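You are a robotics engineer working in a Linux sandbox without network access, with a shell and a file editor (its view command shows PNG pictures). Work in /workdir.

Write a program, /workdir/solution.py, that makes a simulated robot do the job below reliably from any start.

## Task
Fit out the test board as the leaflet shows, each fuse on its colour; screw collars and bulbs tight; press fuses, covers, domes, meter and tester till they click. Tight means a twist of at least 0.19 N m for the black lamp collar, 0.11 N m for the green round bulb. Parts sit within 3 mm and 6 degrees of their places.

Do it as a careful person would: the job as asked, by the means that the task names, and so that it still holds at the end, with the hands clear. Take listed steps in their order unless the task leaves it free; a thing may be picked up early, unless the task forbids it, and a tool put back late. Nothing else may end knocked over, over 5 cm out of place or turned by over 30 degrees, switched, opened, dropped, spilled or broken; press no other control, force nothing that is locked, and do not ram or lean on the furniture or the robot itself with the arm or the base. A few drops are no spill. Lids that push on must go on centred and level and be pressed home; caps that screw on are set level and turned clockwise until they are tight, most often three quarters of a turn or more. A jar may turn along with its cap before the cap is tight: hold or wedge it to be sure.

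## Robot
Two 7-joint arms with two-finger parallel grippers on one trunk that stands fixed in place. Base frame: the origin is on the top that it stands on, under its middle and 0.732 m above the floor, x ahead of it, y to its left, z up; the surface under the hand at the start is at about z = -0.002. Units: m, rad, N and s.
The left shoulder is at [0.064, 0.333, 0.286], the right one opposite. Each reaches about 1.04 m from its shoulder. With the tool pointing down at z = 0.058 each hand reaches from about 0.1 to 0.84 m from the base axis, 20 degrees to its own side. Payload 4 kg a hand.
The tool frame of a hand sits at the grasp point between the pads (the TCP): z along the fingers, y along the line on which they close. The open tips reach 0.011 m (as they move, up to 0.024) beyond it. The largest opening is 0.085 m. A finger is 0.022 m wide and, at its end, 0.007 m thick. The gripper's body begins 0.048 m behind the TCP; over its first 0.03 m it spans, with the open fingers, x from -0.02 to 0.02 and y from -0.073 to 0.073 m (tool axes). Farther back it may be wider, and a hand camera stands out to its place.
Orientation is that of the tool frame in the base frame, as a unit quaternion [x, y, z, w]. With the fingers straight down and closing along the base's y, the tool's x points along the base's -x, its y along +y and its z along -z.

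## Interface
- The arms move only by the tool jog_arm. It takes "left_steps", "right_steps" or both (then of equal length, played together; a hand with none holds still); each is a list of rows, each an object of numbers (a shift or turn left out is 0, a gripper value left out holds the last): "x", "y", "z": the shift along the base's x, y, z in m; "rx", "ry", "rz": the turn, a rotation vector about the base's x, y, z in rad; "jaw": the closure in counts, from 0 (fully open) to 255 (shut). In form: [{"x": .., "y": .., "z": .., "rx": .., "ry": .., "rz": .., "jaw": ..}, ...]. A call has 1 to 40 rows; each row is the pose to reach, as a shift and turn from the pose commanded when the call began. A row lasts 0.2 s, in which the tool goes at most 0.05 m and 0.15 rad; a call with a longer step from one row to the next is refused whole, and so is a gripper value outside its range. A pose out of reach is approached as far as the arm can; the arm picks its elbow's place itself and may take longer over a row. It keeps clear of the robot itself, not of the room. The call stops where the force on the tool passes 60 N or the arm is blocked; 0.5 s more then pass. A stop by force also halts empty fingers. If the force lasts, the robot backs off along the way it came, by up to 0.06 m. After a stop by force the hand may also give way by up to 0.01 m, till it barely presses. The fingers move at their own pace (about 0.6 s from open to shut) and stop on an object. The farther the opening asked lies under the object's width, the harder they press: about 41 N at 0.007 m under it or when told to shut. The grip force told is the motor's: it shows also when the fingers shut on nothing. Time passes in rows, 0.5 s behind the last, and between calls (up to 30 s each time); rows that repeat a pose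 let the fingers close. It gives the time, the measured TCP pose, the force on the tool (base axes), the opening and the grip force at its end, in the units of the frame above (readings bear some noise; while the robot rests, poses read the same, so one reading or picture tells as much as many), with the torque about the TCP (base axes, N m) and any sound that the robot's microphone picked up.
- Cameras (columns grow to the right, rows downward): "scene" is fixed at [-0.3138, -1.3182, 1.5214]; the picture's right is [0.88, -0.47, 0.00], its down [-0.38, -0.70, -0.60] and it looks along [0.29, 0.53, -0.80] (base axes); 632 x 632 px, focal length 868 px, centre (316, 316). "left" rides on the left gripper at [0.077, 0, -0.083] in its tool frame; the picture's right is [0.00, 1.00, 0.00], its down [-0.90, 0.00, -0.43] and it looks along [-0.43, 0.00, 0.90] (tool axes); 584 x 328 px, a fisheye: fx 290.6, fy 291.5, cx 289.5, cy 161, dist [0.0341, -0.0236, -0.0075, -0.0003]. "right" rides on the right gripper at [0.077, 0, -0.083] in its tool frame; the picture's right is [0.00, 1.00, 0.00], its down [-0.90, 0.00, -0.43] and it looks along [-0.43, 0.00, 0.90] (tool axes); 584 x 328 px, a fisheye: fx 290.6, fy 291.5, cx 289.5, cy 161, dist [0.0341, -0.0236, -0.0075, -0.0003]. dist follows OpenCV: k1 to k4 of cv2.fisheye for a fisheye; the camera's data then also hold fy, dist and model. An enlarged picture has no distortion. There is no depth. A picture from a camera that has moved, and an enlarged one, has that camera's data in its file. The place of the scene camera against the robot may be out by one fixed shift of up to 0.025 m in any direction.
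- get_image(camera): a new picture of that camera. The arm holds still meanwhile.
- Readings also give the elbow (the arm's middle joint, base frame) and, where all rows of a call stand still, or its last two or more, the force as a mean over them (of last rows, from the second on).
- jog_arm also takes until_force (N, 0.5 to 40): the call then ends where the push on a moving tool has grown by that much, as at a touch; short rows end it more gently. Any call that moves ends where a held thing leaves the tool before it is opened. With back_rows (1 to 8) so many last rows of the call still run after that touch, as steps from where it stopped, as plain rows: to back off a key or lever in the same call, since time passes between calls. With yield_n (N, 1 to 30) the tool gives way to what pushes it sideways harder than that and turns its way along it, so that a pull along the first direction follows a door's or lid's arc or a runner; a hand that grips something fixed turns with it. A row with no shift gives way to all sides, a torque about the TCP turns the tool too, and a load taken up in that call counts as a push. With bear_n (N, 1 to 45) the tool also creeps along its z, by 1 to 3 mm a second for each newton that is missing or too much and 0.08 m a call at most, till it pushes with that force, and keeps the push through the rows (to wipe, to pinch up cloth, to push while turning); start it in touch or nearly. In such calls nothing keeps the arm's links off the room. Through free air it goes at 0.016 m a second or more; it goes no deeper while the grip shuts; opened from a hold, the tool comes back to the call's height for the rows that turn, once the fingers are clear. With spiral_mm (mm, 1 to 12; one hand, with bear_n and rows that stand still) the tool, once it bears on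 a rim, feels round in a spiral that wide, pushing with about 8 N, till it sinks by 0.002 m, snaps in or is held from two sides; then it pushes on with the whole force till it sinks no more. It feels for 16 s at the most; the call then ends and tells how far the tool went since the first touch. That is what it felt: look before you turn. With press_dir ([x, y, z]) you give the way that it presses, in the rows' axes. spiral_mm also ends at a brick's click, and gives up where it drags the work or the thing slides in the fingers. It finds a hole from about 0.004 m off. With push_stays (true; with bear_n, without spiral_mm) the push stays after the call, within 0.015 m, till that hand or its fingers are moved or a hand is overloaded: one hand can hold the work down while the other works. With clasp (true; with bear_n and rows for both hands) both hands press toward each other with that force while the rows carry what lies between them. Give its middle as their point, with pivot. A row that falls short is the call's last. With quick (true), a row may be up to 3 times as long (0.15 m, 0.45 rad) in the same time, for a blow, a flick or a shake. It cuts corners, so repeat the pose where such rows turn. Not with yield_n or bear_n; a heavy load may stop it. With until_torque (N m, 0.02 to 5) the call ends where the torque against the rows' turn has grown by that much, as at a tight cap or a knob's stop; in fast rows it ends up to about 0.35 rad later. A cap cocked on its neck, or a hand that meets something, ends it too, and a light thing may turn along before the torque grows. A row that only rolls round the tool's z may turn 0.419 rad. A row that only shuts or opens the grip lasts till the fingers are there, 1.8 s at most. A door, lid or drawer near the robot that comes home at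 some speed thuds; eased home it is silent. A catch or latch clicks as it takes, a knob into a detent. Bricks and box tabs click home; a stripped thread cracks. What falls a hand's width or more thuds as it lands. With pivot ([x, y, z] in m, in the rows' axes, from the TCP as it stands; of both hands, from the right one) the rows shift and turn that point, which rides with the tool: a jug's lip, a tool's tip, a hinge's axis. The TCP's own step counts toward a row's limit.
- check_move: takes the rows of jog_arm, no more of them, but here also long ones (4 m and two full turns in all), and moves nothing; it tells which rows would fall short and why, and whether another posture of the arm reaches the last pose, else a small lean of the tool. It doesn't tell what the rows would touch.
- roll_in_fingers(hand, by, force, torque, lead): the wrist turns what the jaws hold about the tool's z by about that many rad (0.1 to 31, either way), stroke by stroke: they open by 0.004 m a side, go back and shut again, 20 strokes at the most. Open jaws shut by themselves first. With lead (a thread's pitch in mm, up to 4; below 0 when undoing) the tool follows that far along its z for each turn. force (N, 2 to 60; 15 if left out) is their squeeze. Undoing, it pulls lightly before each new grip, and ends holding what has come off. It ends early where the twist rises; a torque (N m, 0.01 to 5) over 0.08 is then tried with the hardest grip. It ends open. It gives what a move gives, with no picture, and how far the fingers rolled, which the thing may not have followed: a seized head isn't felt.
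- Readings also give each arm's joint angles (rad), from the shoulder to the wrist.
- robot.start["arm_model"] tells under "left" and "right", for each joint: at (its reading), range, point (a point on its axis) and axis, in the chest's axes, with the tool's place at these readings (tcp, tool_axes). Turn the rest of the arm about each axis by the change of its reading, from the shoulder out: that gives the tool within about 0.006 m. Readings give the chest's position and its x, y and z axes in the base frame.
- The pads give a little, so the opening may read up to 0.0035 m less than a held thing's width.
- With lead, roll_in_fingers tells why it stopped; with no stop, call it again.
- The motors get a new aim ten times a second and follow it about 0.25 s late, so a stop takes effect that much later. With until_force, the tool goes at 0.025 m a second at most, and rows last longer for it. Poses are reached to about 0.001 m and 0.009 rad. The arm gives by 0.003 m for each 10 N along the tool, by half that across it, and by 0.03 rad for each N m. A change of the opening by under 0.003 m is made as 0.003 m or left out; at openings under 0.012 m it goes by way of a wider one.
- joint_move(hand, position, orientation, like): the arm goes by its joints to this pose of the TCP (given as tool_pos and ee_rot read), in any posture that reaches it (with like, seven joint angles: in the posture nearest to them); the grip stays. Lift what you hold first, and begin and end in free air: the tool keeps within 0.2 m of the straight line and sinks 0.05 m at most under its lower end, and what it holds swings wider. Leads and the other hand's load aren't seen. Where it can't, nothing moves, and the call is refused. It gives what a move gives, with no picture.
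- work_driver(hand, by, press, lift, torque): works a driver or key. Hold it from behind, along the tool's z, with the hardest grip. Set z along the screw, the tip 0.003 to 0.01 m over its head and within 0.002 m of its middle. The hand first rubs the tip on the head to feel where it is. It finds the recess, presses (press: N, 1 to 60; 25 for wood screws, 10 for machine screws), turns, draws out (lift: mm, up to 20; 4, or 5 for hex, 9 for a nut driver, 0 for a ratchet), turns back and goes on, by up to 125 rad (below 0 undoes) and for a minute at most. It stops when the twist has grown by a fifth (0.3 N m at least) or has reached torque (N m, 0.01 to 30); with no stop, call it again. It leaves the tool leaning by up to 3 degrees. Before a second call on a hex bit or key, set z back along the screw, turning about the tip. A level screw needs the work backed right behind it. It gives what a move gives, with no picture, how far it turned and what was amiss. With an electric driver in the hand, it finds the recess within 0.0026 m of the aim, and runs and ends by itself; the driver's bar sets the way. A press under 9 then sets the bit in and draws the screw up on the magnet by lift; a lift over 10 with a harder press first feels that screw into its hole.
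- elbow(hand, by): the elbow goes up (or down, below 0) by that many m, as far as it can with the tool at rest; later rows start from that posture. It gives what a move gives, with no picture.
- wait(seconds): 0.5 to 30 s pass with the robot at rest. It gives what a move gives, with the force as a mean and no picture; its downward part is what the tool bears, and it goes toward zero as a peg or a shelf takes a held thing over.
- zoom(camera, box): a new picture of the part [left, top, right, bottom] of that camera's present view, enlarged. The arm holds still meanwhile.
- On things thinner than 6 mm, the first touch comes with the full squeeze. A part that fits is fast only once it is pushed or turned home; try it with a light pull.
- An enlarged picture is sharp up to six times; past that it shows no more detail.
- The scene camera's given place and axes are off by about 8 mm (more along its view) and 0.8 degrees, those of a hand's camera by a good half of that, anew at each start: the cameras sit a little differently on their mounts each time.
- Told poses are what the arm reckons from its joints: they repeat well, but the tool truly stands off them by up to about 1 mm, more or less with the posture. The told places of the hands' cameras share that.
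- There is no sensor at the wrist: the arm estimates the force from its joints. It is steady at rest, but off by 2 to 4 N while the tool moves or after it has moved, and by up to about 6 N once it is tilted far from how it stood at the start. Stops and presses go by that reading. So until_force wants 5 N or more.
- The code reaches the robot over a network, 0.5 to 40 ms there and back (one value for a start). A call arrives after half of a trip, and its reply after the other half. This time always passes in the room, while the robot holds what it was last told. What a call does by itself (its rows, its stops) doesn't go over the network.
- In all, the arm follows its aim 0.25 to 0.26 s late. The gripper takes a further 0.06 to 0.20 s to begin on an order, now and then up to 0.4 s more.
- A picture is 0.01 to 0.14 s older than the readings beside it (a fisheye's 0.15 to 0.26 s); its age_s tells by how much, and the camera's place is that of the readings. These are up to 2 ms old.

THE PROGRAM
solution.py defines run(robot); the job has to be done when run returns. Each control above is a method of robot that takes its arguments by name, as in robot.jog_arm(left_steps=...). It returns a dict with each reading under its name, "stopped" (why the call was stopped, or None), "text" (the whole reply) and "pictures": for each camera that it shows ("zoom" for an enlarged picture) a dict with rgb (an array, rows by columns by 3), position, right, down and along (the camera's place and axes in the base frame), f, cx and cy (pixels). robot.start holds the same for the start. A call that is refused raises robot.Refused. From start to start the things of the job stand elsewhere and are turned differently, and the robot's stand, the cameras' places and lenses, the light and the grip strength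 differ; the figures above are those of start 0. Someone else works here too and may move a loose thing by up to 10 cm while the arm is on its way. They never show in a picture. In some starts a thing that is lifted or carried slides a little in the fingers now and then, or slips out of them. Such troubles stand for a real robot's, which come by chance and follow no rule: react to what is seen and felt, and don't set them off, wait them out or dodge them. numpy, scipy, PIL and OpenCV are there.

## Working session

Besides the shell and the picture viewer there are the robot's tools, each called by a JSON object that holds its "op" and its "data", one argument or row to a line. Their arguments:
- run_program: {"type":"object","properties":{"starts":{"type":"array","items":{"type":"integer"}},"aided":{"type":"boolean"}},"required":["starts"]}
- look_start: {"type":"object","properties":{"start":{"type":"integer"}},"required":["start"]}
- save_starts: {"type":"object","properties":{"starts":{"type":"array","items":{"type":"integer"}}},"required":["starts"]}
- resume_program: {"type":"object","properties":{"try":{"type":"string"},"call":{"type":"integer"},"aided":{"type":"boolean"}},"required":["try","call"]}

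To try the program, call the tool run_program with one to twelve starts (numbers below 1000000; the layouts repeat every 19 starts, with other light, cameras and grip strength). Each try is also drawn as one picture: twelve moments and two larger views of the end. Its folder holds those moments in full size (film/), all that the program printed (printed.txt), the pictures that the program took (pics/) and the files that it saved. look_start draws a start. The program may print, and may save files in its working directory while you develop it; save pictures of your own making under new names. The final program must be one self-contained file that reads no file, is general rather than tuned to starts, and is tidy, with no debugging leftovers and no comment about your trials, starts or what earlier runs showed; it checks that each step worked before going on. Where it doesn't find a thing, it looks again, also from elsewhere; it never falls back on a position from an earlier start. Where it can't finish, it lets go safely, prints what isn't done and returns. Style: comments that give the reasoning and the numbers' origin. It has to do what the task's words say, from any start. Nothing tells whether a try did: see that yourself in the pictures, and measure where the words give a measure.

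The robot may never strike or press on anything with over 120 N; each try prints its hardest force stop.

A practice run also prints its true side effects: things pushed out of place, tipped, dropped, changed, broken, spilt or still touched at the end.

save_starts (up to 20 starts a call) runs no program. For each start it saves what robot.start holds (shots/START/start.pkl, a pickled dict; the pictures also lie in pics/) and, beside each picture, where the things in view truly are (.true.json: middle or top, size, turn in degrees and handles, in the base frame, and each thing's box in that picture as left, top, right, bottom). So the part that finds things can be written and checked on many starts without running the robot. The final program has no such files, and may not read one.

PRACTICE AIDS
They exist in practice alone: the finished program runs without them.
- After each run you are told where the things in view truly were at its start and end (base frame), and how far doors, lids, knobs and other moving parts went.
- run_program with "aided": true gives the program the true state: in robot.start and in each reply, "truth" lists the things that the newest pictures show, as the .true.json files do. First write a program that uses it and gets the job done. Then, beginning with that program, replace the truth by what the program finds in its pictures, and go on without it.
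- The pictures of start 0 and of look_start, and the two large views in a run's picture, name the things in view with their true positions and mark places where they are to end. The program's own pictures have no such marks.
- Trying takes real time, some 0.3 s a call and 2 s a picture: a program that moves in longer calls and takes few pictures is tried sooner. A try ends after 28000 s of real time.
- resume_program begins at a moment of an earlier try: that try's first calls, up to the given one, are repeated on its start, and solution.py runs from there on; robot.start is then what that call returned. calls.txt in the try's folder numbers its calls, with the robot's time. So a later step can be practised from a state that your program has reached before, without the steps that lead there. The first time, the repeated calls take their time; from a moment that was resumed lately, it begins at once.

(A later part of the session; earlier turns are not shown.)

```bash
cd /workdir && wc -l src/*.py && cat build.py && cat exp/spy.py
```

```text
   83 src/00_head.py
  138 src/10_shape.py
  127 src/15_things.py
  178 src/20_view.py
  121 src/30_body.py
   94 src/40_arm.py
   71 src/45_kinds.py
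  155 src/50_world.py
   69 src/60_moves.py
  109 src/65_setup.py
  158 src/70_finding.py
  130 src/80_handling.py
  202 src/85_job.py
 1635 total
"""build.py [final | extra files]: src/*.py -> lib.py (and solution.py). `final` strips the trace()/checkpoint() statements."""
import ast,glob,sys
src=''.join(open(f).read() for f in sorted(glob.glob('/workdir/src/*.py')))
open('/workdir/lib.py','w').write(src+"\ntrace=print\ndef checkpoint(*a): pass\n")
if sys.argv[1:]==['final']:
    lines=src.split('\n'); drop=set()
    for n in ast.walk(ast.parse(src)):
        if isinstance(n,ast.Expr) and isinstance(n.value,ast.Call) and getattr(n.value.func,'id','') in('trace','checkpoint'): drop|=set(range(n.lineno-1,n.end_lineno))
    open('/workdir/solution.py','w').write('\n'.join(l for i,l in enumerate(lines) if i not in drop).rstrip('\n')+'\n')
elif len(sys.argv)>1:
    open('/workdir/solution.py','w').write(src.rstrip('\n')+'\n'+''.join(open(f).read() for f in sys.argv[1:]))


import pickle as _pickle, time as _time, traceback as _tb
_LOG=open('log.txt','w',buffering=1)
np.set_printoptions(precision=2,suppress=True,linewidth=200)
def log(*a): print(*a,file=_LOG)
trace=log
def snapshot(world,steps):
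    sh=[BOARD,RACK,LEAFLET,WALL,OTHER_WORK]
    return dict(bench=world.bench,mount=[a.mount_error for a in world.arms],lens=[{k:a.lens[k] for k in('f','cx','cy')} for a in world.arms],fix=[(sh.index(b.shape),b.pose) for b in world.fixtures[1:]],
      parts=[(KINDS.index(p.kind),p.pose,p.askew,p.fitted) for p in world.parts],done=[[s.done for s in st] for st in steps])
def restore(robot,d):
    world=World(robot); steps=leaflet_steps(FUSES); sh=[BOARD,RACK,LEAFLET,WALL,OTHER_WORK]
    world.fixtures[1:]=[Body(sh[i],p) for i,p in d['fix']]; world.board=world.fixtures[1]; world.bench=d['bench']
    for a,m,l in zip(world.arms,d['mount'],d['lens']): a.mount_error=m; a.lens=dict(a.lens,**l)
    for k,p,a,f in d['parts']: world.parts.append(Part(KINDS[k],p,a)); world.parts[-1].fitted=f
    for st,D in zip(steps,d['done']):
        for s,x in zip(st,D): s.done=x
    return world,steps
_SNAP={}
def checkpoint(world,steps):
    n=world.arms[0].robot.n; _SNAP[n]=snapshot(world,steps); _pickle.dump(_SNAP,open('snap.pkl','wb')); log('CHECKPOINT',n,'cpu %.0f'%_time.process_time())
class Spy:
    def __init__(s,r):
        s.r,s.start,s.Refused=r,r.start,r.Refused; s.f=open('calls.pkl','wb'); s.n=0; s.truth={}
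        if 'left' not in s.start['pictures']: s.start=dict(s.start,pictures={h:dict(rgb=np.zeros((328,584,3),np.uint8),f=290.6,cx=289.5,cy=161) for h in HANDS})
        s.keep('start',{},s.start)
    def keep(s,name,kw,rep):
        if isinstance(rep,dict):
            for t in rep.get('truth',[]) or []: s.truth[(t['name'],tuple(np.round(t['centre'][:2],2)))]=t
            rep=dict(rep); rep['pictures']={c:dict(p,rgb=cv2.imencode('.png',p['rgb'],[cv2.IMWRITE_PNG_COMPRESSION,1])[1]) for c,p in (rep.get('pictures') or {}).items()}
        _pickle.dump((name,kw,rep),s.f); s.f.flush()
    def __getattr__(s,name):
        def call(**kw):
            try: rep=getattr(s.r,name)(**kw)
            except s.Refused as e:
                log('  #',name,'REFUSED',str(e)[:300]); s.keep(name,kw,str(e)); raise
            s.n+=1; s.keep(name,kw,rep)
            h=kw.get('hand') or kw.get('camera') or ('left' if 'left_steps' in kw else 'right')
            o={k:v for k,v in kw.items() if k not in('left_steps','right_steps','hand','camera','position','orientation','like','box')}
            if name=='zoom': log('  #%d zoom'%s.n,h[0]); return rep
            if name=='jog_arm': r=kw[h+'_steps']; o['rows']=len(r); o['dz']=round(r[-1]['z']*1e3,1)
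            extra=[l for l in rep['text'].split('\n') if l.strip() and not l.startswith(('left_','right_','chest','t:','truth','left joints','right joints','stops so far'))]; extra=[l.split('; the commanded')[0].replace('the force on the tool changed by as much as was asked','touch') for l in extra]; o.pop('press_dir',0)
            if h+'_tool_pos' in rep: log('  #%d %.1f'%(s.n,rep['t']),name,h[0],o,np.array(rep[h+'_tool_pos'])*1e3,'F',rep[h+'_ft_force'],'Tz',rep[h+'_ft_torque'][2],'w %.1f'%(rep[h+'_grip_width']*1e3),rep[h+'_grip_force'],' | '.join(extra)[:500])
            else: log('  #%d'%s.n,name,h[0],' | '.join(extra)[:500])
            return rep
        return call
_run=run
def run(robot):
    t=_time.process_time()
    try: _run(Spy(robot))
    except Exception: log(_tb.format_exc()); print('CRASH')
    log('cpu',_time.process_time()-t)
```

```bash
cd /workdir && cat src/00_head.py src/10_shape.py src/15_things.py
```

```text
"""Fit out the test board as its leaflet shows."""
import copy
import functools
import itertools
from collections import Counter, namedtuple
from contextlib import suppress

import cv2
import numpy as np
from scipy.optimize import least_squares
from scipy.spatial import ConvexHull
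from scipy.spatial.transform import Rotation

MM = 0.001
DEG = np.pi / 180
UP = np.array([0.0, 0.0, 1.0])
HANDS = ("left", "right")


# ----------------------------------------------------------------------------
# Poses, as 4 x 4 matrices
# ----------------------------------------------------------------------------

def unit(v):
    v = np.asarray(v, float)
    return v / np.maximum(np.linalg.norm(v, axis=-1, keepdims=True), 1e-12)


def frame(position=(0, 0, 0), axes=np.eye(3)):
    pose = np.eye(4)
    pose[:3, :3], pose[:3, 3] = axes, position
    return pose


def shift(x=0.0, y=0.0, z=0.0):
    return frame((x, y, z))


def turn(x=0.0, y=0.0, z=0.0):
    """A pure turn, given as a rotation vector."""
    return frame(axes=cv2.Rodrigues(np.array([x, y, z], float))[0])


def inverse(pose):
    return frame(-pose[:3, :3].T @ pose[:3, 3], pose[:3, :3].T)


def carry(pose, points):
    """Points of a frame, expressed in that frame's parent."""
    return np.asarray(points, float) @ pose[:3, :3].T + pose[:3, 3]


def nudged(pose, step):
    """The pose after a shift and a turn (six numbers) in its own axes."""
    return pose @ shift(*step[:3]) @ turn(*step[3:])


def step_between(a, b):
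    """The step for which nudged(a, step) is b."""
    rel = inverse(a) @ b
    return np.r_[rel[:3, 3], Rotation.from_matrix(rel[:3, :3]).as_rotvec()]


def heading(pose):
    return np.arctan2(pose[1, 0], pose[0, 0])


def angle_between(a, b):
    return np.arccos(np.clip(unit(a) @ unit(b), -1, 1))


def apart(a, b):
    """The distance between two poses' origins."""
    return np.linalg.norm(a[:3, 3] - b[:3, 3])


def raised(pose, height):
    return shift(z=height) @ pose


def wrap(angle, period=2 * np.pi):
    return (angle + period / 2) % period - period / 2


# ----------------------------------------------------------------------------
# Shapes: each thing is a few convex solids, given in mm in its own frame
# ----------------------------------------------------------------------------

def block(x, y, z, fillet=0.0):
    """Corner points of a box between the given limits, with rounded edges if asked."""
    corners = np.array(list(itertools.product(*[(a + fillet, b - fillet) for a, b in (x, y, z)])), float)
    if not fillet:
        return corners
    ball = [(np.cos(b) * np.cos(a), np.cos(b) * np.sin(a), np.sin(b))
            for a in np.arange(0, 360, 30) * DEG for b in np.arange(-90, 91, 30) * DEG]
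    return (corners[:, None] + fillet * np.array(ball)).reshape(-1, 3)


def span(middle, width):
    return middle - width / 2, middle + width / 2


def lathe(profile, x=0.0, y=0.0, sides=48):
    """Points of a body turned about z from (radius, height) pairs."""
    a = np.arange(sides) * 2 * np.pi / sides
    return np.vstack([np.c_[x + r * np.cos(a), y + r * np.sin(a), np.full(sides, z)] for r, z in profile])


def spread(sizes, spacing):
    """Spread samples evenly over items of these sizes: the item of each, and how far into it it lies."""
    ends = np.cumsum(sizes)
    marks = np.arange(spacing / 2, ends[-1], spacing)
    item = np.searchsorted(ends, marks)
    return item, 1 - (ends[item] - marks) / sizes[item]


# Directions in which a solid is boxed in to estimate distances from it.
BOUNDS = np.vstack([unit(lathe([(1, 0)], sides=16)), unit(lathe([(1, 1), (1, -1)], sides=8)), UP, -UP])


class Shape:
    """Samples of a thing's edges and coloured faces, and the solids that can hide them."""

    def __init__(self, solids, spacing=1.5):
        """solids: (points, colour) pairs. A flat set of points is a mark or a hole's mouth on a top face."""
        edges, faces, self.colours, self.hulls, self.corners = [], [], [], [], []
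        for points, colour in solids:
            flat = np.ptp(points[:, 2]) == 0
            if flat:
                # Sink a mark into its face, so that only its outline stays in sight.
                points = np.vstack([points + (0, 0, 0.1), points - (0, 0, 0.6)])
            hull = ConvexHull(points * MM)
            edges.append(self._edges(hull, spacing * MM))
            faces.append(self._faces(hull, 2 * spacing * MM))
            self.colours += [colour] * len(faces[-1])
            self.hulls.append(np.unique(hull.equations.round(6), axis=0))
            self.corners.append(hull.points[hull.vertices])
        self.solid = np.concatenate([np.full(len(e), i) for i, e in enumerate(edges)])
        self.edge, self.tangent, self.side_a, self.side_b = np.vstack(edges).transpose(1, 0, 2)
        # Facets that stand for a curved face meet at 30 degrees at most; they show only as an outline.
        self.sharp = np.sum(self.side_a * self.side_b, 1) < np.cos(35 * DEG)
        self.spot, self.facing = np.vstack(faces).transpose(1, 0, 2)
        self.colours = np.array(self.colours)
        outer = ~self._buried(self.spot + 0.05 * MM * self.facing)
        self.spot, self.facing, self.colours = self.spot[outer], self.facing[outer], self.colours[outer]
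        self.outline = np.vstack(self.corners)
        self.low, self.high = self.outline.min(0), self.outline.max(0)
        self.radius = np.linalg.norm(self.high - self.low) / 2
        self.extents = np.array([(c @ BOUNDS.T).max(0) for c in self.corners])
        self.middles = np.array([c.mean(0) for c in self.corners])
        self.radii = np.array([np.linalg.norm(c - c.mean(0), axis=1).max() for c in self.corners])

    @staticmethod
    def _edges(hull, spacing):
        normals = hull.equations[:, :3]
        face, corner = np.nonzero(hull.neighbors > np.arange(len(normals))[:, None])
        a, b = normals[face], normals[hull.neighbors[face, corner]]
        start = hull.points[hull.simplices[face, (corner + 1) % 3]]
        run = hull.points[hull.simplices[face, (corner + 2) % 3]] - start
        i, part = spread(np.linalg.norm(run, axis=1) * (np.sum(a * b, 1) < 1 - 1e-7), spacing)
        return np.stack([start[i] + part[:, None] * run[i], unit(run[i]), a[i], b[i]], 1)

    @staticmethod
    def _faces(hull, spacing):
        a, b, c = hull.points[hull.simplices].transpose(1, 0, 2)
        i, part = spread(np.linalg.norm(np.cross(b - a, c - a), axis=1) / 2, spacing ** 2)
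        across = (np.arange(len(i)) * 0.618034 % 1)[:, None]  # golden-ratio steps scatter evenly
        spot = a[i] + np.sqrt(part)[:, None] * (b[i] - a[i] + across * (c[i] - b[i]))
        return np.stack([spot, hull.equations[i, :3]], 1)

    def _buried(self, points):
        return np.any([np.all(points @ h[:, :3].T + h[:, 3] < 0, 1) for h in self.hulls], 0)

    def distance(self, points, limit):
        """How near the points (own frame) come, up to limit. It errs toward too near."""
        near = points[np.all((points > self.low - limit) & (points < self.high + limit), 1)] @ BOUNDS.T
        return min(limit, (near[:, None] - self.extents).max(2).min()) if len(near) else limit

    def hides(self, points, eye):
        """Which of the points (own frame) are hidden from the eye by this shape."""
        rays = unit(eye - points)
        hidden = np.zeros(len(points), bool)
        to_eye = eye - self.middles
        passes = np.sum(to_eye ** 2, 1) - (rays @ to_eye.T) ** 2 < self.radii ** 2
        for solid in np.flatnonzero(passes.any(0)):
            planes, near = self.hulls[solid], np.flatnonzero(passes[:, solid] & ~hidden)
            # Each solid is shrunk by 0.06 mm so that it does not hide its own skin.
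            height = points[near] @ planes[:, :3].T + planes[:, 3] + 0.06 * MM
            rate = rays[near] @ planes[:, :3].T + 1e-12
            enters = np.where(rate < 0, -height / rate, 0).max(1)
            leaves = np.where(rate > 0, -height / rate, np.inf).min(1)
            # What lies within 30 mm of the eye is the camera's own housing.
            hidden[near] = (enters < leaves) & (enters < np.linalg.norm(eye - points[near], axis=1) - 30 * MM)
        return hidden

    def edges_facing(self, eye):
        to_eye = eye - self.edge
        a, b = np.sum(self.side_a * to_eye, 1) > 0, np.sum(self.side_b * to_eye, 1) > 0
        return np.flatnonzero(np.where(self.sharp, a | b, a != b))

    def spots_facing(self, eye):
        return np.flatnonzero(np.sum(self.facing * unit(eye - self.spot), 1) > 0.3)


class Body:
    """A shape at a pose in the base frame."""

    def __init__(self, shape, pose):
        self.shape, self.pose = shape, pose

    @property
    def middle(self):
        return carry(self.pose, (self.shape.low + self.shape.high) / 2)

    def distance(self, points, limit):
        return self.shape.distance(carry(inverse(self.pose), points), limit)

    def hides(self, points, eye):
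        own = inverse(self.pose)
        return self.shape.hides(carry(own, points), carry(own, eye))


# All measures below (mm) were taken from enlarged hand-camera pictures of the things.
# Board frame: origin under its middle on the bench, x toward the lamps' side, y toward the fuses' end.
BOARD_TOP, PLINTH_TOP, SOCKET_TOP = 16.0, 24.0, 39.0
ROW = 52.0
FUSE_Y = (34.0, 92.0, 150.0)
RING_Y = (-52.0, -138.0)
SOCKET_Y, METER_Y = 50.0, 135.0


def board_solids():
    t, p, s = BOARD_TOP, PLINTH_TOP, SOCKET_TOP
    solids = [(block((-108.5, 100), (-190, 188.5), (0, t)), "any"),
              (block(span(6.3, 5.8), (-142, 190), (t + 1.4, t + 2)), "white"),
              (block(span(ROW, 60), span(SOCKET_Y, 60), (t + 2, s)), "white"),
              (block(span(ROW, 53.4), span(METER_Y, 53.4), (t, 35)), "dark"),
              (block(span(ROW, 45.4), span(METER_Y, 45.4), (35, 35)), "any"),
              (block(span(ROW + 11, 9.2), span(SOCKET_Y, 5.2), (s, s)), "any")]
    for side in (-1, 1):
        solids.append((block(span(ROW - 11, 5.2), span(SOCKET_Y + 11 * side, 7.6), (s, s)), "any"))
    for y in FUSE_Y:
        solids += [(block(span(-ROW, 84), span(y, 40), (t, p), 1.5), "white"),
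                   (block(span(-ROW, 28), span(y, 20), (p, p)), "any")]
        for end, side in itertools.product((-1, 1), repeat=2):
            solids.append((block(span(-ROW + 22 * end, 7.7), span(y + 12.4 * side, 1.8), (p, 40)), "any"))
    for y in RING_Y:
        for x, inner in ((-ROW, 22.8), (ROW, 20.7)):
            solids += [(lathe([(34, t), (34, p - 1), (33, p)], x, y), "any"),
                       (lathe([(24.5, p), (24.5, p + 5)], x, y), "any"),
                       (lathe([(inner, p + 5)], x, y), "any")]
    return solids


def lying(points, height):
    """A turned body laid along x, its axis at this height."""
    return points[:, [2, 0, 1]] + (0, 0, height)


def fuse_solids(colour):
    return [(lying(lathe([(10.6, -16), (10.6, 16)]), 10.7), colour),
            (lying(lathe([(10.8, 16), (10.8, 28), (9.9, 29)]), 10.7), "any"),
            (lying(lathe([(10.8, -16), (10.8, -28), (9.9, -29)]), 10.7), "any")]


def cover_solids():
    return [(block(span(0, 76), span(0, 36), (0, 31), 1.2), "white"),
            (lathe([(3, 31.2)], 26), "any"), (lathe([(3, 31.2)], -26), "any")]


def switch_solids():
    return [(lathe([(21, 0), (21, 14.5), (19.5, 16)]), "white"),
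            (lathe([(6, 16), (6, 25), (5, 26)]), "any"),
            (lathe([(2.5, 26), (2.5, 35), (1.2, 39)]), "any"),
            (lathe([(3, 16.3)], y=14), "any"), (lathe([(3, 16.3)], y=-14), "any")]


def dome_solids():
    return [(lathe([(28.5, 0), (28.5, 10), (26, 21), (16, 24), (6.9, 25)]), "dark"),
            (lathe([(6.9, 25)]), "any")]


def meter_solids():
    return [(block(span(0, 44), span(0, 44), (0, 20), 1.4), "dark"),
            (block(span(0, 50), span(0, 50), (19, 32), 1.5), "dark"),
            (block((-9.8, 22), span(0, 44), (32.3, 32.3)), "white")]


def tester_solids():
    solids = [(block(span(0, 46), span(0, 45), (20, 46), 3.5), "orange"),
              (block(span(11, 8), span(0, 4), (0, 20)), "any")]
    for side in (-1, 1):
        solids.append((block(span(-11, 4), span(11 * side, 6.4), (3.2, 20)), "any"))
    return solids + [(lathe([(3.9, 46.2)], 10, y), "red") for y in (-11, 0, 11)]


def holder_solids():
    return [(lathe([(20, 0), (20, 4)]), "white"), (lathe([(17.25, 4), (17.25, 30)]), "white"),
            (lathe([(15, 30)]), "any")]


def collar_solids():
    return [(lathe([(28.5, 0), (28.5, 12), (22, 15.5)]), "dark"),
            (lathe([(22, 15.5), (22, 29)]), "dark"), (lathe([(18, 29)]), "any")]


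GLOBE_Z, GLOBE_R = 52.5, 22.5


def bulb_solids():
    globe = [(GLOBE_R * np.cos(a), GLOBE_Z + GLOBE_R * np.sin(a)) for a in np.linspace(-25, 88, 14) * DEG]
    return [(lathe([(4, 0), (12.3, 6), (12.3, 25.5)]), "any"),
            (lathe([(13, 25.5), globe[0]]), "white"), (lathe(globe), "green")]


RACK_TOP, RACK_HOLES = 26.0, (0.0, 68.0)


def rack_solids():
    return [(block(span(0, 200), span(0, 66), (0, RACK_TOP)), "any"),
            (block(span(-68, 34), span(0, 32), (RACK_TOP, RACK_TOP)), "any")] + [
        (lathe([(14.2, RACK_TOP)], x), "any") for x in RACK_HOLES]


def leaflet_solids():
    """An A3 card, 420 by 297, that leans back by 30 degrees; the origin is at the middle of its foot."""
    return [(np.array([(x + t, y, z) for x, z in ((0, 0), (148.5, 257)) for t in (0, 2) for y in (-210, 210)]), "any"),
            (block((2, 188), span(0, 420), (0, 1)), "any")]


def wall_solids():
    """The wall behind the bench; the origin is at its foot."""
    return [(block((0, 400), (-800, 1000), (0, 1300)), "any")]


def other_work_solids():
    """The bench beyond this job's share, where other kits and their leaflets stand (board frame)."""
    return [(block((-450, 450), y, (0, 120)), "any") for y in ((700, 1500), (-1400, -680))] + [
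        (block((170, 450), y, (0, 280)), "any") for y in ((700, 1500), (-1400, -720))]


def pad_solids():
    """The open fingers' pads in the tool frame: a dark lining on a grey plate, rounded at the tip."""
    rim = [(side * (6 + 5 * np.cos(a)), 5.5 + 5 * np.sin(a)) for side in (-1, 1) for a in np.arange(0, 91, 15) * DEG]
    rim += [(-11, -27), (11, -27)]
    return [(np.array([(x, side * y, z) for x, z in rim for y in layer]), "any")
            for side in (-1, 1) for layer in ((42.65, 44.2), (44.2, 49.2))]
```

```bash
cd /workdir && cat src/20_view.py src/30_body.py src/40_arm.py
```

```text
# ----------------------------------------------------------------------------
# Pictures, and fitting a shape to them
# ----------------------------------------------------------------------------

def sample(image, pixels):
    """Image values at sub-pixel places (rows x columns x 2)."""
    return cv2.remap(image, pixels.astype(np.float32), None, cv2.INTER_LINEAR, borderMode=cv2.BORDER_REPLICATE)


class View:
    """An enlarged (pinhole) picture, its camera's pose, and the bodies that may block its sight."""

    def __init__(self, picture, mount_error=np.eye(4), blockers=()):
        self.rgb, self.blockers = picture["rgb"], list(blockers)
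        axes = Rotation.from_matrix(np.c_[picture["right"], picture["down"], picture["along"]]).as_matrix()
        self.told = frame(picture["position"], axes)
        self.pose = self.told @ mount_error
        self.f = picture["f"]
        self.centre = np.array([picture["cx"], picture["cy"]]) - 0.5  # told from the pixel's corner
        # On a logarithmic scale an edge is as strong in shade as in light; 25 counts damp the grain.
        self.log, self.blurs = np.log(self.rgb.astype(np.float32) + 25), {}

    def hues(self):
        """Per pixel: red over green, blue over green, and lightness, all on a logarithmic scale."""
        red, green, blue = np.moveaxis(np.log(cv2.blur(self.rgb, (3, 3)) + np.float32(8)), 2, 0)
        return np.dstack([red - green, blue - green, (red + green + blue) / 3])

    def tints(self):
        """Which pixels have each of the parts' colours. The limits lie midway between measured colours."""
        warm, cold, light = np.moveaxis(self.hues, 2, 0)
        vivid = {"red": (warm > 0.55) & (cold > -0.4), "orange": (warm > 0.33) & (cold < -0.4),
                 "yellow": (warm < 0.33) & (cold < -0.65), "green": (warm < -0.3) & (cold < -0.1), "blue": cold > 0.25}
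        plain, dark = ~np.any(list(vivid.values()), 0), light < np.percentile(light, 75) - 0.6
        wood = np.percentile(cold[~dark], 30)  # porcelain is less yellow than the wood round it
        return vivid | {"dark": plain & dark, "white": plain & ~dark & (cold > wood + 0.04)}

    def blurred(self, pixels):
        step = round(4 * np.log(pixels))
        if step not in self.blurs:
            self.blurs[step] = cv2.GaussianBlur(self.log, (0, 0), np.exp(step / 4))
        return self.blurs[step]

    def without(self, *bodies):
        """The same view for looking at bodies that are among its blockers."""
        view = copy.copy(self)
        view.blockers = [b for b in self.blockers if b not in bodies]
        return view

    def toward(self, spot):
        """The same view with only the blockers that matter within 70 mm of a spot, which makes it quicker."""
        points = spot + lathe([(r, z) for r in (15, 35, 55, 70) for z in (-10, 15)], sides=16) * MM
        return self.without(*[body for body in self.blockers if not body.hides(points, self.pose[:3, 3]).any()])

    def project(self, points):
        local = (points - self.pose[:3, 3]) @ self.pose[:3, :3]
        return self.f * local[..., :2] / np.maximum(local[..., 2:], 5 * MM) + self.centre

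    def on_plane(self, pixels, z):
        """Where the rays of these pixels meet the level plane at height z."""
        slopes = (np.asarray(pixels, float) - self.centre) / self.f
        rays = np.concatenate([slopes, np.ones_like(slopes[..., :1])], -1) @ self.pose[:3, :3].T
        return self.pose[:3, 3] + rays * (z - self.pose[2, 3]) / np.minimum(rays[..., 2:], -0.01)

    def scale_at(self, point):
        """Pixels per metre at a point."""
        return self.f / max((point - self.pose[:3, 3]) @ self.pose[:3, 2], 0.03)

    def frames(self, points):
        pixels = self.project(points)
        return np.all((pixels > 3) & (pixels < len(self.rgb) - 4), -1)

    def sees(self, points, *more_blockers):
        seen = self.frames(points)
        for body in [*more_blockers, *self.blockers]:
            seen[seen] = ~body.hides(points[seen], self.pose[:3, 3])
        return seen

    def edge_samples(self, shape, pose, most=2000):
        """The shape's edge samples in sight: their indices, pixels and normals in the picture."""
        eye = carry(inverse(pose), self.pose[:3, 3])
        i = shape.edges_facing(eye)
        i = i[self.frames(carry(pose, shape.edge[i]))]
        # An edge seen nearly end on has no direction in the picture.
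        i = i[np.abs(np.sum(shape.tangent[i] * unit(eye - shape.edge[i]), 1)) < 0.94]
        i = i[::1 + len(i) // most]
        i = i[self.sees(carry(pose, shape.edge[i]), Body(shape, pose))]
        pixels = self.project(carry(pose, shape.edge[i]))
        along = unit(self.project(carry(pose, shape.edge[i] + 0.1 * MM * shape.tangent[i])) - pixels)
        return i, pixels, along[:, ::-1] * (1, -1)

    def colour_match(self, shape, pose, offsets=np.zeros((1, 2))):
        """The share of the shape's faces in sight that show their colour, with the shape moved by these pixels."""
        i = shape.spots_facing(carry(inverse(pose), self.pose[:3, 3]))
        i = i[shape.colours[i] != "any"]
        i = i[::1 + len(i) // 150]
        i = i[self.sees(carry(pose, shape.spot[i]), Body(shape, pose))]
        pixels = self.project(carry(pose, shape.spot[i]))[:, None] + offsets
        columns, rows = np.clip(pixels.round().astype(int), 0, len(self.rgb) - 1).transpose(2, 0, 1)
        hits = np.zeros(len(offsets))
        for colour in set(shape.colours[i]):
            hits += self.tints[colour][rows, columns][shape.colours[i] == colour].sum(0)
        return hits / max(len(i), 1)

    def edge_peaks(self, pixels, normals, reach):
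        """Along each normal, the four strongest changes of colour: offsets (px) and strengths (0 to 1)."""
        stride = max(reach / 14, 0.7)
        offsets = np.arange(-16, 17) * stride
        smooth = self.blurred(max(0.6 * stride, 0.7))
        line = pixels[:, None] + offsets[:, None] * normals[:, None]
        aside = 2 * stride * (normals[:, ::-1] * (1, -1))[:, None]
        profile = sum(sample(smooth, line + k * aside) for k in (-1, 0, 1)) / 3
        change = np.linalg.norm(profile[:, 2:] - profile[:, :-2], axis=2)
        before, here, after = change[:, :-2], change[:, 1:-1], change[:, 2:]
        peak = np.where((here > before) & (here >= after), here, 0)
        place = offsets[2:-2] + stride * np.clip((after - before) / (4 * here - 2 * (before + after) + 1e-9), -1, 1)
        best = np.argsort(-peak, 1)[:, :4]
        peak, place = np.take_along_axis(peak, best, 1), np.take_along_axis(place, best, 1)
        return place, peak ** 4 / (peak ** 4 + 0.1 ** 4)  # wood grain stays under about 0.06


def fit(shape, views, pose, doubt, reach, anchor=np.eye(4), guess=None):
    """Move a shape till its edges lie on the pictures' edges.

    The pose may differ from guess (the starting pose if left out) by about doubt: three shifts and three
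    turns in the frame anchor, which rides with the shape. reach (m) is how far off an edge may be at first.
    Returns the pose and the share of the edges in sight that were found.
    """
    guess = (pose if guess is None else guess) @ anchor
    stiffness = np.diag(1 / np.square(doubt))
    support = 0.0
    for width in np.geomspace(reach, min(reach, 0.6 * MM), 4):
        slopes, places, strengths, grain = [], [], [], []
        pivot = pose @ anchor
        for view in views:
            i, pixels, normals = view.edge_samples(shape, pose)
            if len(i) < 8:
                continue
            local = carry(inverse(anchor), shape.edge[i])
            scale = view.scale_at(carry(pivot, local.mean(0)))
            moved = [view.project(carry(nudged(pivot, 1e-5 * axis), local)) - pixels for axis in np.eye(6)]
            slopes.append(np.sum(np.array(moved) * normals, 2).T / (1e-5 * scale))
            place, strength = view.edge_peaks(pixels, normals, 1.5 * width * scale)
            places.append(place / scale)
            strengths.append(strength)
            grain.append(np.full((len(i), 1), 1 / scale))
        if not slopes:
            return pose, 0.0
        slopes, places, strengths, grain = map(np.vstack, (slopes, places, strengths, grain))
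        drift, step = step_between(guess, pivot), np.zeros(6)
        for blur in np.geomspace(0.7 * width, 0.35 * width, 10):
            # Each sample is drawn to the peaks near it; one with no peak nearby counts for little.
            blur = np.hypot(blur, 0.6 * grain)
            pull = strengths * np.exp(-0.5 * ((places - (slopes @ step)[:, None]) / blur) ** 2)
            total = pull.sum(1) + 1e-9
            weight = total / (total + 0.3) / blur[:, 0] ** 2 / 10  # neighbouring samples err together
            step = np.linalg.solve((slopes.T * weight) @ slopes + stiffness,
                                   (slopes.T * weight) @ ((pull * places).sum(1) / total) - stiffness @ drift)
        pose = nudged(pivot, step) @ inverse(anchor)
        miss = np.abs(places - (slopes @ step)[:, None])
        support = float(np.mean(np.max(strengths * (miss < np.hypot(0.5 * MM, 1.2 * grain)), 1)))
    return pose, support



def search(shape, views, guess, doubt, reach, enough, anchor=np.eye(4), tries=30):
    """Fit from starts scattered by doubt round the guess, till one finds this share of the edges."""
    scatter = np.random.default_rng(0).normal(size=(tries, 6)) * doubt * np.linspace(0, 1.5, tries)[:, None] ** 0.5
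    best = guess, 0.0
    for step in scatter:
        found = fit(shape, views, nudged(guess @ anchor, step) @ inverse(anchor), doubt, reach, anchor, guess)
        if found[1] > best[1]:
            best = max(found, fit(shape, views, found[0], doubt, reach, anchor, guess), key=lambda f: f[1])
        if best[1] > enough:
            break
    return best

# ----------------------------------------------------------------------------
# The robot's body: its arms' kinematics and the room that it takes up
# ----------------------------------------------------------------------------

# From robot.start["arm_model"] turned back to zero: ball shoulder, hinged elbow, ball wrist.
SHOULDER = {"left": np.array([0.06, 0.33, 0.286]), "right": np.array([0.06, -0.33, 0.286])}
UPPER_ARM, FOREARM, WRIST_TO_TCP = 0.4208, 0.3144, 0.3095
JOINT_SIGN = {"left": np.array([-1, 1, 1, 1, 1, 1, 1]), "right": np.array([1, 1, -1, 1, -1, 1, -1])}
JOINT_LIMIT = np.array([3.054, 2.199, 3.054, 2.530, 3.054, 2.042, 3.054])
WRIST_RANGE = (0.252, 0.726)  # the elbow's range gives 0.243 to 0.735; the rest is left for corrections

# The hand camera's data and the largest opening, from the robot's description.
CAMERA = frame((0.077, 0, -0.083), np.array([(0, 1, 0), (-0.9024, 0, -0.4308), (-0.4308, 0, 0.9024)]).T)
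CAMERA_LEAN = np.arcsin(0.4308)
FULLY_OPEN = 0.085


def pointing(yaw, lean=0.0):
    """A tool orientation: fingers down, then leant about their closing line (camera side up), then turned."""
    return turn(z=yaw) @ turn(y=np.pi + lean)


def zyz_angles(axes):
    """Both sets of z-y-z angles for a stack of rotation matrices."""
    a = np.arctan2(axes[:, 1, 2], axes[:, 0, 2])
    b = np.arccos(np.clip(axes[:, 2, 2], -1, 1))
    c = np.arctan2(axes[:, 2, 1], -axes[:, 2, 0])
    return np.c_[a, b, c], wrap(np.c_[a + np.pi, -b, c + np.pi])


def posture(hand, pose, near=None):
    """Joint angles for a tool pose and how awkward they are; (None, inf) if it is out of reach.

    A high elbow is preferred, as it stays clear of everything, and so are joints far from their ends.
    """
    wrist = pose[:3, 3] - WRIST_TO_TCP * pose[:3, 2] - SHOULDER[hand]
    length = np.linalg.norm(wrist)
    if not WRIST_RANGE[0] < length < WRIST_RANGE[1]:
        return None, np.inf
    line = wrist / length
    above = unit(UP - line * line[2])
    along = (UPPER_ARM ** 2 - FOREARM ** 2 + length ** 2) / (2 * length)
    swivel = np.arange(-60, 61, 6)[:, None] * DEG
    elbow = along * line + np.sqrt(UPPER_ARM ** 2 - along ** 2) * (
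        np.cos(swivel) * above + np.sin(swivel) * np.cross(line, above))
    upper, fore = elbow / UPPER_ARM, (wrist - elbow) / FOREARM
    hinge = unit(np.cross(upper, fore))
    shoulders = zyz_angles(np.stack([np.cross(hinge, upper), hinge, upper], 2))
    wrists = zyz_angles(np.stack([np.cross(hinge, fore), hinge, fore], 1) @ (pose[:3, :3] * (-1, -1, 1)))
    bend = np.arccos(np.sum(upper * fore, 1))
    joints = np.vstack([np.c_[s, bend, w] for s in shoulders for w in wrists]) * JOINT_SIGN[hand]
    room = np.delete(JOINT_LIMIT - np.abs(joints), 3, 1)
    cost = np.tile(np.abs(swivel[:, 0]), 4) + 3 * np.maximum(0.6 - room, 0).sum(1) + 0.2 * np.abs(joints[:, 2])
    cost[room.min(1) < 0.1] = np.inf
    best = np.argmin(cost if near is None else cost + 0.15 * np.abs(joints - near).sum(1))
    return (joints[best], cost[best]) if np.isfinite(cost[best]) else (None, np.inf)


def arm_frames(hand, joints):
    """Poses of the elbow, the wrist and the tool."""
    q = joints * JOINT_SIGN[hand]
    elbow = frame(SHOULDER[hand]) @ turn(z=q[0]) @ turn(y=q[1]) @ shift(z=UPPER_ARM)
    wrist = elbow @ turn(z=q[2]) @ turn(y=q[3]) @ shift(z=FOREARM)
    return elbow, wrist, wrist @ turn(z=q[4]) @ turn(y=q[5]) @ shift(z=WRIST_TO_TCP) @ turn(z=q[6] + np.pi)


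LINKS = [Shape([(lathe([(55, -50), (55, length / MM + 50)], sides=12), "any")], 15) for length in (UPPER_ARM, FOREARM)]


def links(hand, joints):
    """The upper arm and the forearm."""
    elbow, wrist, _ = arm_frames(hand, joints)
    return [Body(LINKS[0], elbow @ shift(z=-UPPER_ARM)), Body(LINKS[1], wrist @ shift(z=-FOREARM))]


def tip_reach(opening):
    """How far the finger tips stand beyond the TCP: they swing on 57 mm links from 10.5 mm when open."""
    return (np.sqrt(57.15 ** 2 - (opening / MM / 2 - 5) ** 2) - 32.5) * MM


def hand_solids(opening):
    """The hand's outline in the tool frame (mm), measured in side views of it."""
    y, tip = opening / MM / 2, tip_reach(opening) / MM
    solids = [block((-20, 20), (-44, 44), (-100, -48)),                         # palm
              lathe([(38, -98), (38, -262), (50, -290), (50, -350)], sides=16),  # body and wrist
              block((-53, -30), (-22, 22), (-121, -82)),                        # box on its back
              np.vstack([block((70, 94), (-13, 13), (-114, -80)), block((94, 105), (-13, 13), (-114, -100))]),
              block((36, 75), (-6, 6), (-127, -102)),                           # the camera and its stalk
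              np.vstack([block((30, 83), (-48, 48), (-163, -140)), lathe([(38, -195)], sides=8)])]  # wrist housing
    pad = [(x, y + t, tip - z) for t in (0, 6.6) for w, z in ((11, 37.5), (11, 3), (8, 0)) for x in (-w, w)]
    back = [(x, y + t, tip - z) for x in (-8, 8) for t, z in ((6, 1), (9, 1), (14, 9), (14, 38), (6, 38))]
    links = [(x, a, z) for x in (-19.5, 19.5) for a, z in (
        (y + 1, tip - 38), (y + 15, tip - 38), (y + 33, tip - 45), (y + 33, tip - 55), (72, -80), (68, -95), (9, -80))]
    return solids + [np.array(part) * (1, side, 1) for part in (pad, back, links) for side in (-1, 1)]


@functools.cache
def hand_shape(opening_mm):
    return Shape([(s, "any") for s in hand_solids(opening_mm * MM)], 7)


@functools.cache
def hand_points(opening_mm):
    """Points all over the fingers, which pass things by a millimetre or two, and sparser ones over the rest."""
    solids = [(s, "any") for s in hand_solids(opening_mm * MM)]
    fingers, rest = Shape(solids[6:10], 4), Shape(solids[:6] + solids[10:], 9)
    return (np.vstack([fingers.outline, fingers.edge, fingers.spot]),
            np.vstack([rest.outline, rest.edge[rest.sharp], rest.spot]))


def stand_shape():
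    """What stands on the bench for good: the arms' feet and the camera mast between them (base frame)."""
    solids = [lathe([(52, -10), (52, 60), (40, 105)], sides=16), block((-112, 82), (-32, 32), (100, 128)),
              np.vstack([lathe([(19, 120)], sides=8), lathe([(19, 760)], -157, sides=8)]),
              block((-190, -70), (-60, 60), (720, 900))]
    for x, y, _ in np.array(list(SHOULDER.values())) / MM:
        solids += [block(span(x, 108), span(y, 108), (-10, 8)), lathe([(48, 0), (48, 170)], x, y, 16),
                   lathe([(48, 170), (64, 230), (64, 340)], x, y, 16)]
    return Shape([(s, "any") for s in solids], 10)



# ----------------------------------------------------------------------------
# One arm with its fingers and camera
# ----------------------------------------------------------------------------

class Setback(Exception):
    """A step did not go as planned; the message says how."""


def expect_free(reply):
    if reply["stopped"]:
        raise Setback(f"a move was cut short: {reply['stopped']}")


TOUCH = 8.0  # N; clear of the 2 to 6 N by which the force reading is off


class Arm:
    def __init__(self, robot, hand):
        self.robot, self.hand = robot, hand
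        self.lens = robot.start["pictures"][hand]
        self.mount_error = np.eye(4)  # the camera's true pose in its told frame
        # Parked, it stands high and out to its own side, where the other arm never goes.
        side = np.sign(SHOULDER[hand][1])
        self.park_pose = frame(SHOULDER[hand] + (0, 0.37 * side, 0.12)) @ pointing(-side * np.pi / 2)
        self.park_joints = posture(hand, self.park_pose)[0]
        self.heard = None  # the last sound since this was cleared
        self.note(robot.start)

    def note(self, reply):
        def reading(name):
            return np.array(reply[f"{self.hand}_{name}"], float)

        self.pose = frame(reading("tool_pos"), Rotation.from_quat(reading("ee_rot")).as_matrix())
        self.joints, self.force = reading("joint angles"), reading("ft_force")
        self.opening = float(reading("grip_width"))
        self.heard = reply.get("heard") or self.heard
        return reply

    @property
    def parked(self):
        return np.abs(self.joints - self.park_joints).max() < 0.5 and apart(self.pose, self.park_pose) < 0.02

    def bodies(self):
        return [Body(hand_shape(round(self.opening / MM)), self.pose), *links(self.hand, self.joints)]

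    def jog(self, poses, opening=None, **options):
        rows = []
        for pose in poses:
            spin = Rotation.from_matrix(pose[:3, :3] @ self.pose[:3, :3].T).as_rotvec()
            step = np.r_[pose[:3, 3] - self.pose[:3, 3], spin].round(5)
            rows.append(dict(zip(("x", "y", "z", "rx", "ry", "rz"), step.tolist())))
            if opening is not None:
                rows[-1]["jaw"] = round(255 * float(np.clip(1 - opening / FULLY_OPEN, 0, 1)))
        return self.note(self.robot.jog_arm(**{f"{self.hand}_steps": rows}, **options))

    def rows_to(self, goal, speed):
        """Poses along a straight way. The last is repeated, as the arm lags and a picture is older still."""
        step = step_between(self.pose, goal)
        rows = int(max(np.linalg.norm(step[:3]) / (0.2 * speed), np.linalg.norm(step[3:]) / 0.12)) + 1
        return [nudged(self.pose, step * part) for part in (*np.linspace(0, 1, min(rows, 38) + 1)[1:], 1, 1)]

    def line(self, goal):
        expect_free(self.jog(self.rows_to(goal, 0.12)))

    def lower(self, goal):
        """Go slowly toward a pose, and stop at a touch."""
        self.jog(self.rows_to(goal, 0.025), until_force=TOUCH)

    def fingers(self, opening):
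        self.jog([self.pose] * 2, opening)

    def roll(self, angle, torque):
        return self.note(self.robot.roll_in_fingers(hand=self.hand, by=angle, force=20, torque=torque, lead=2))

    def swing(self, joints, pose=None):
        """Go by the joints to a posture."""
        pose = arm_frames(self.hand, joints)[2] if pose is None else pose
        expect_free(self.note(self.robot.joint_move(
            hand=self.hand, position=pose[:3, 3].tolist(), like=joints.tolist(),
            orientation=Rotation.from_matrix(pose[:3, :3]).as_quat().tolist())))

    def picture(self, target, radius):
        """An enlarged picture of what lies within about this radius of a point."""
        x, y, depth = carry(inverse(self.pose @ CAMERA @ self.mount_error), target)
        slopes = np.array([(x - radius, y), (x + radius, y)]) / max(depth, 0.05)
        size = np.linalg.norm(slopes, axis=1, keepdims=True)
        ends = self.lens["f"] * np.arctan(size) * slopes / size + (self.lens["cx"], self.lens["cy"])  # a fisheye
        rows, columns = self.lens["rgb"].shape[:2]
        left, row = np.clip(ends[0, 0], 0, columns - 40), np.clip(ends[:, 1].mean(), 6, rows - 6)
        # The picture is the square round the box, so a flat box sets its middle and width.
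        box = [left, row - 5, np.clip(ends[1, 0], left + 40, columns), row + 5]
        return self.robot.zoom(camera=self.hand, box=[int(side) for side in box])["pictures"]["zoom"]
```

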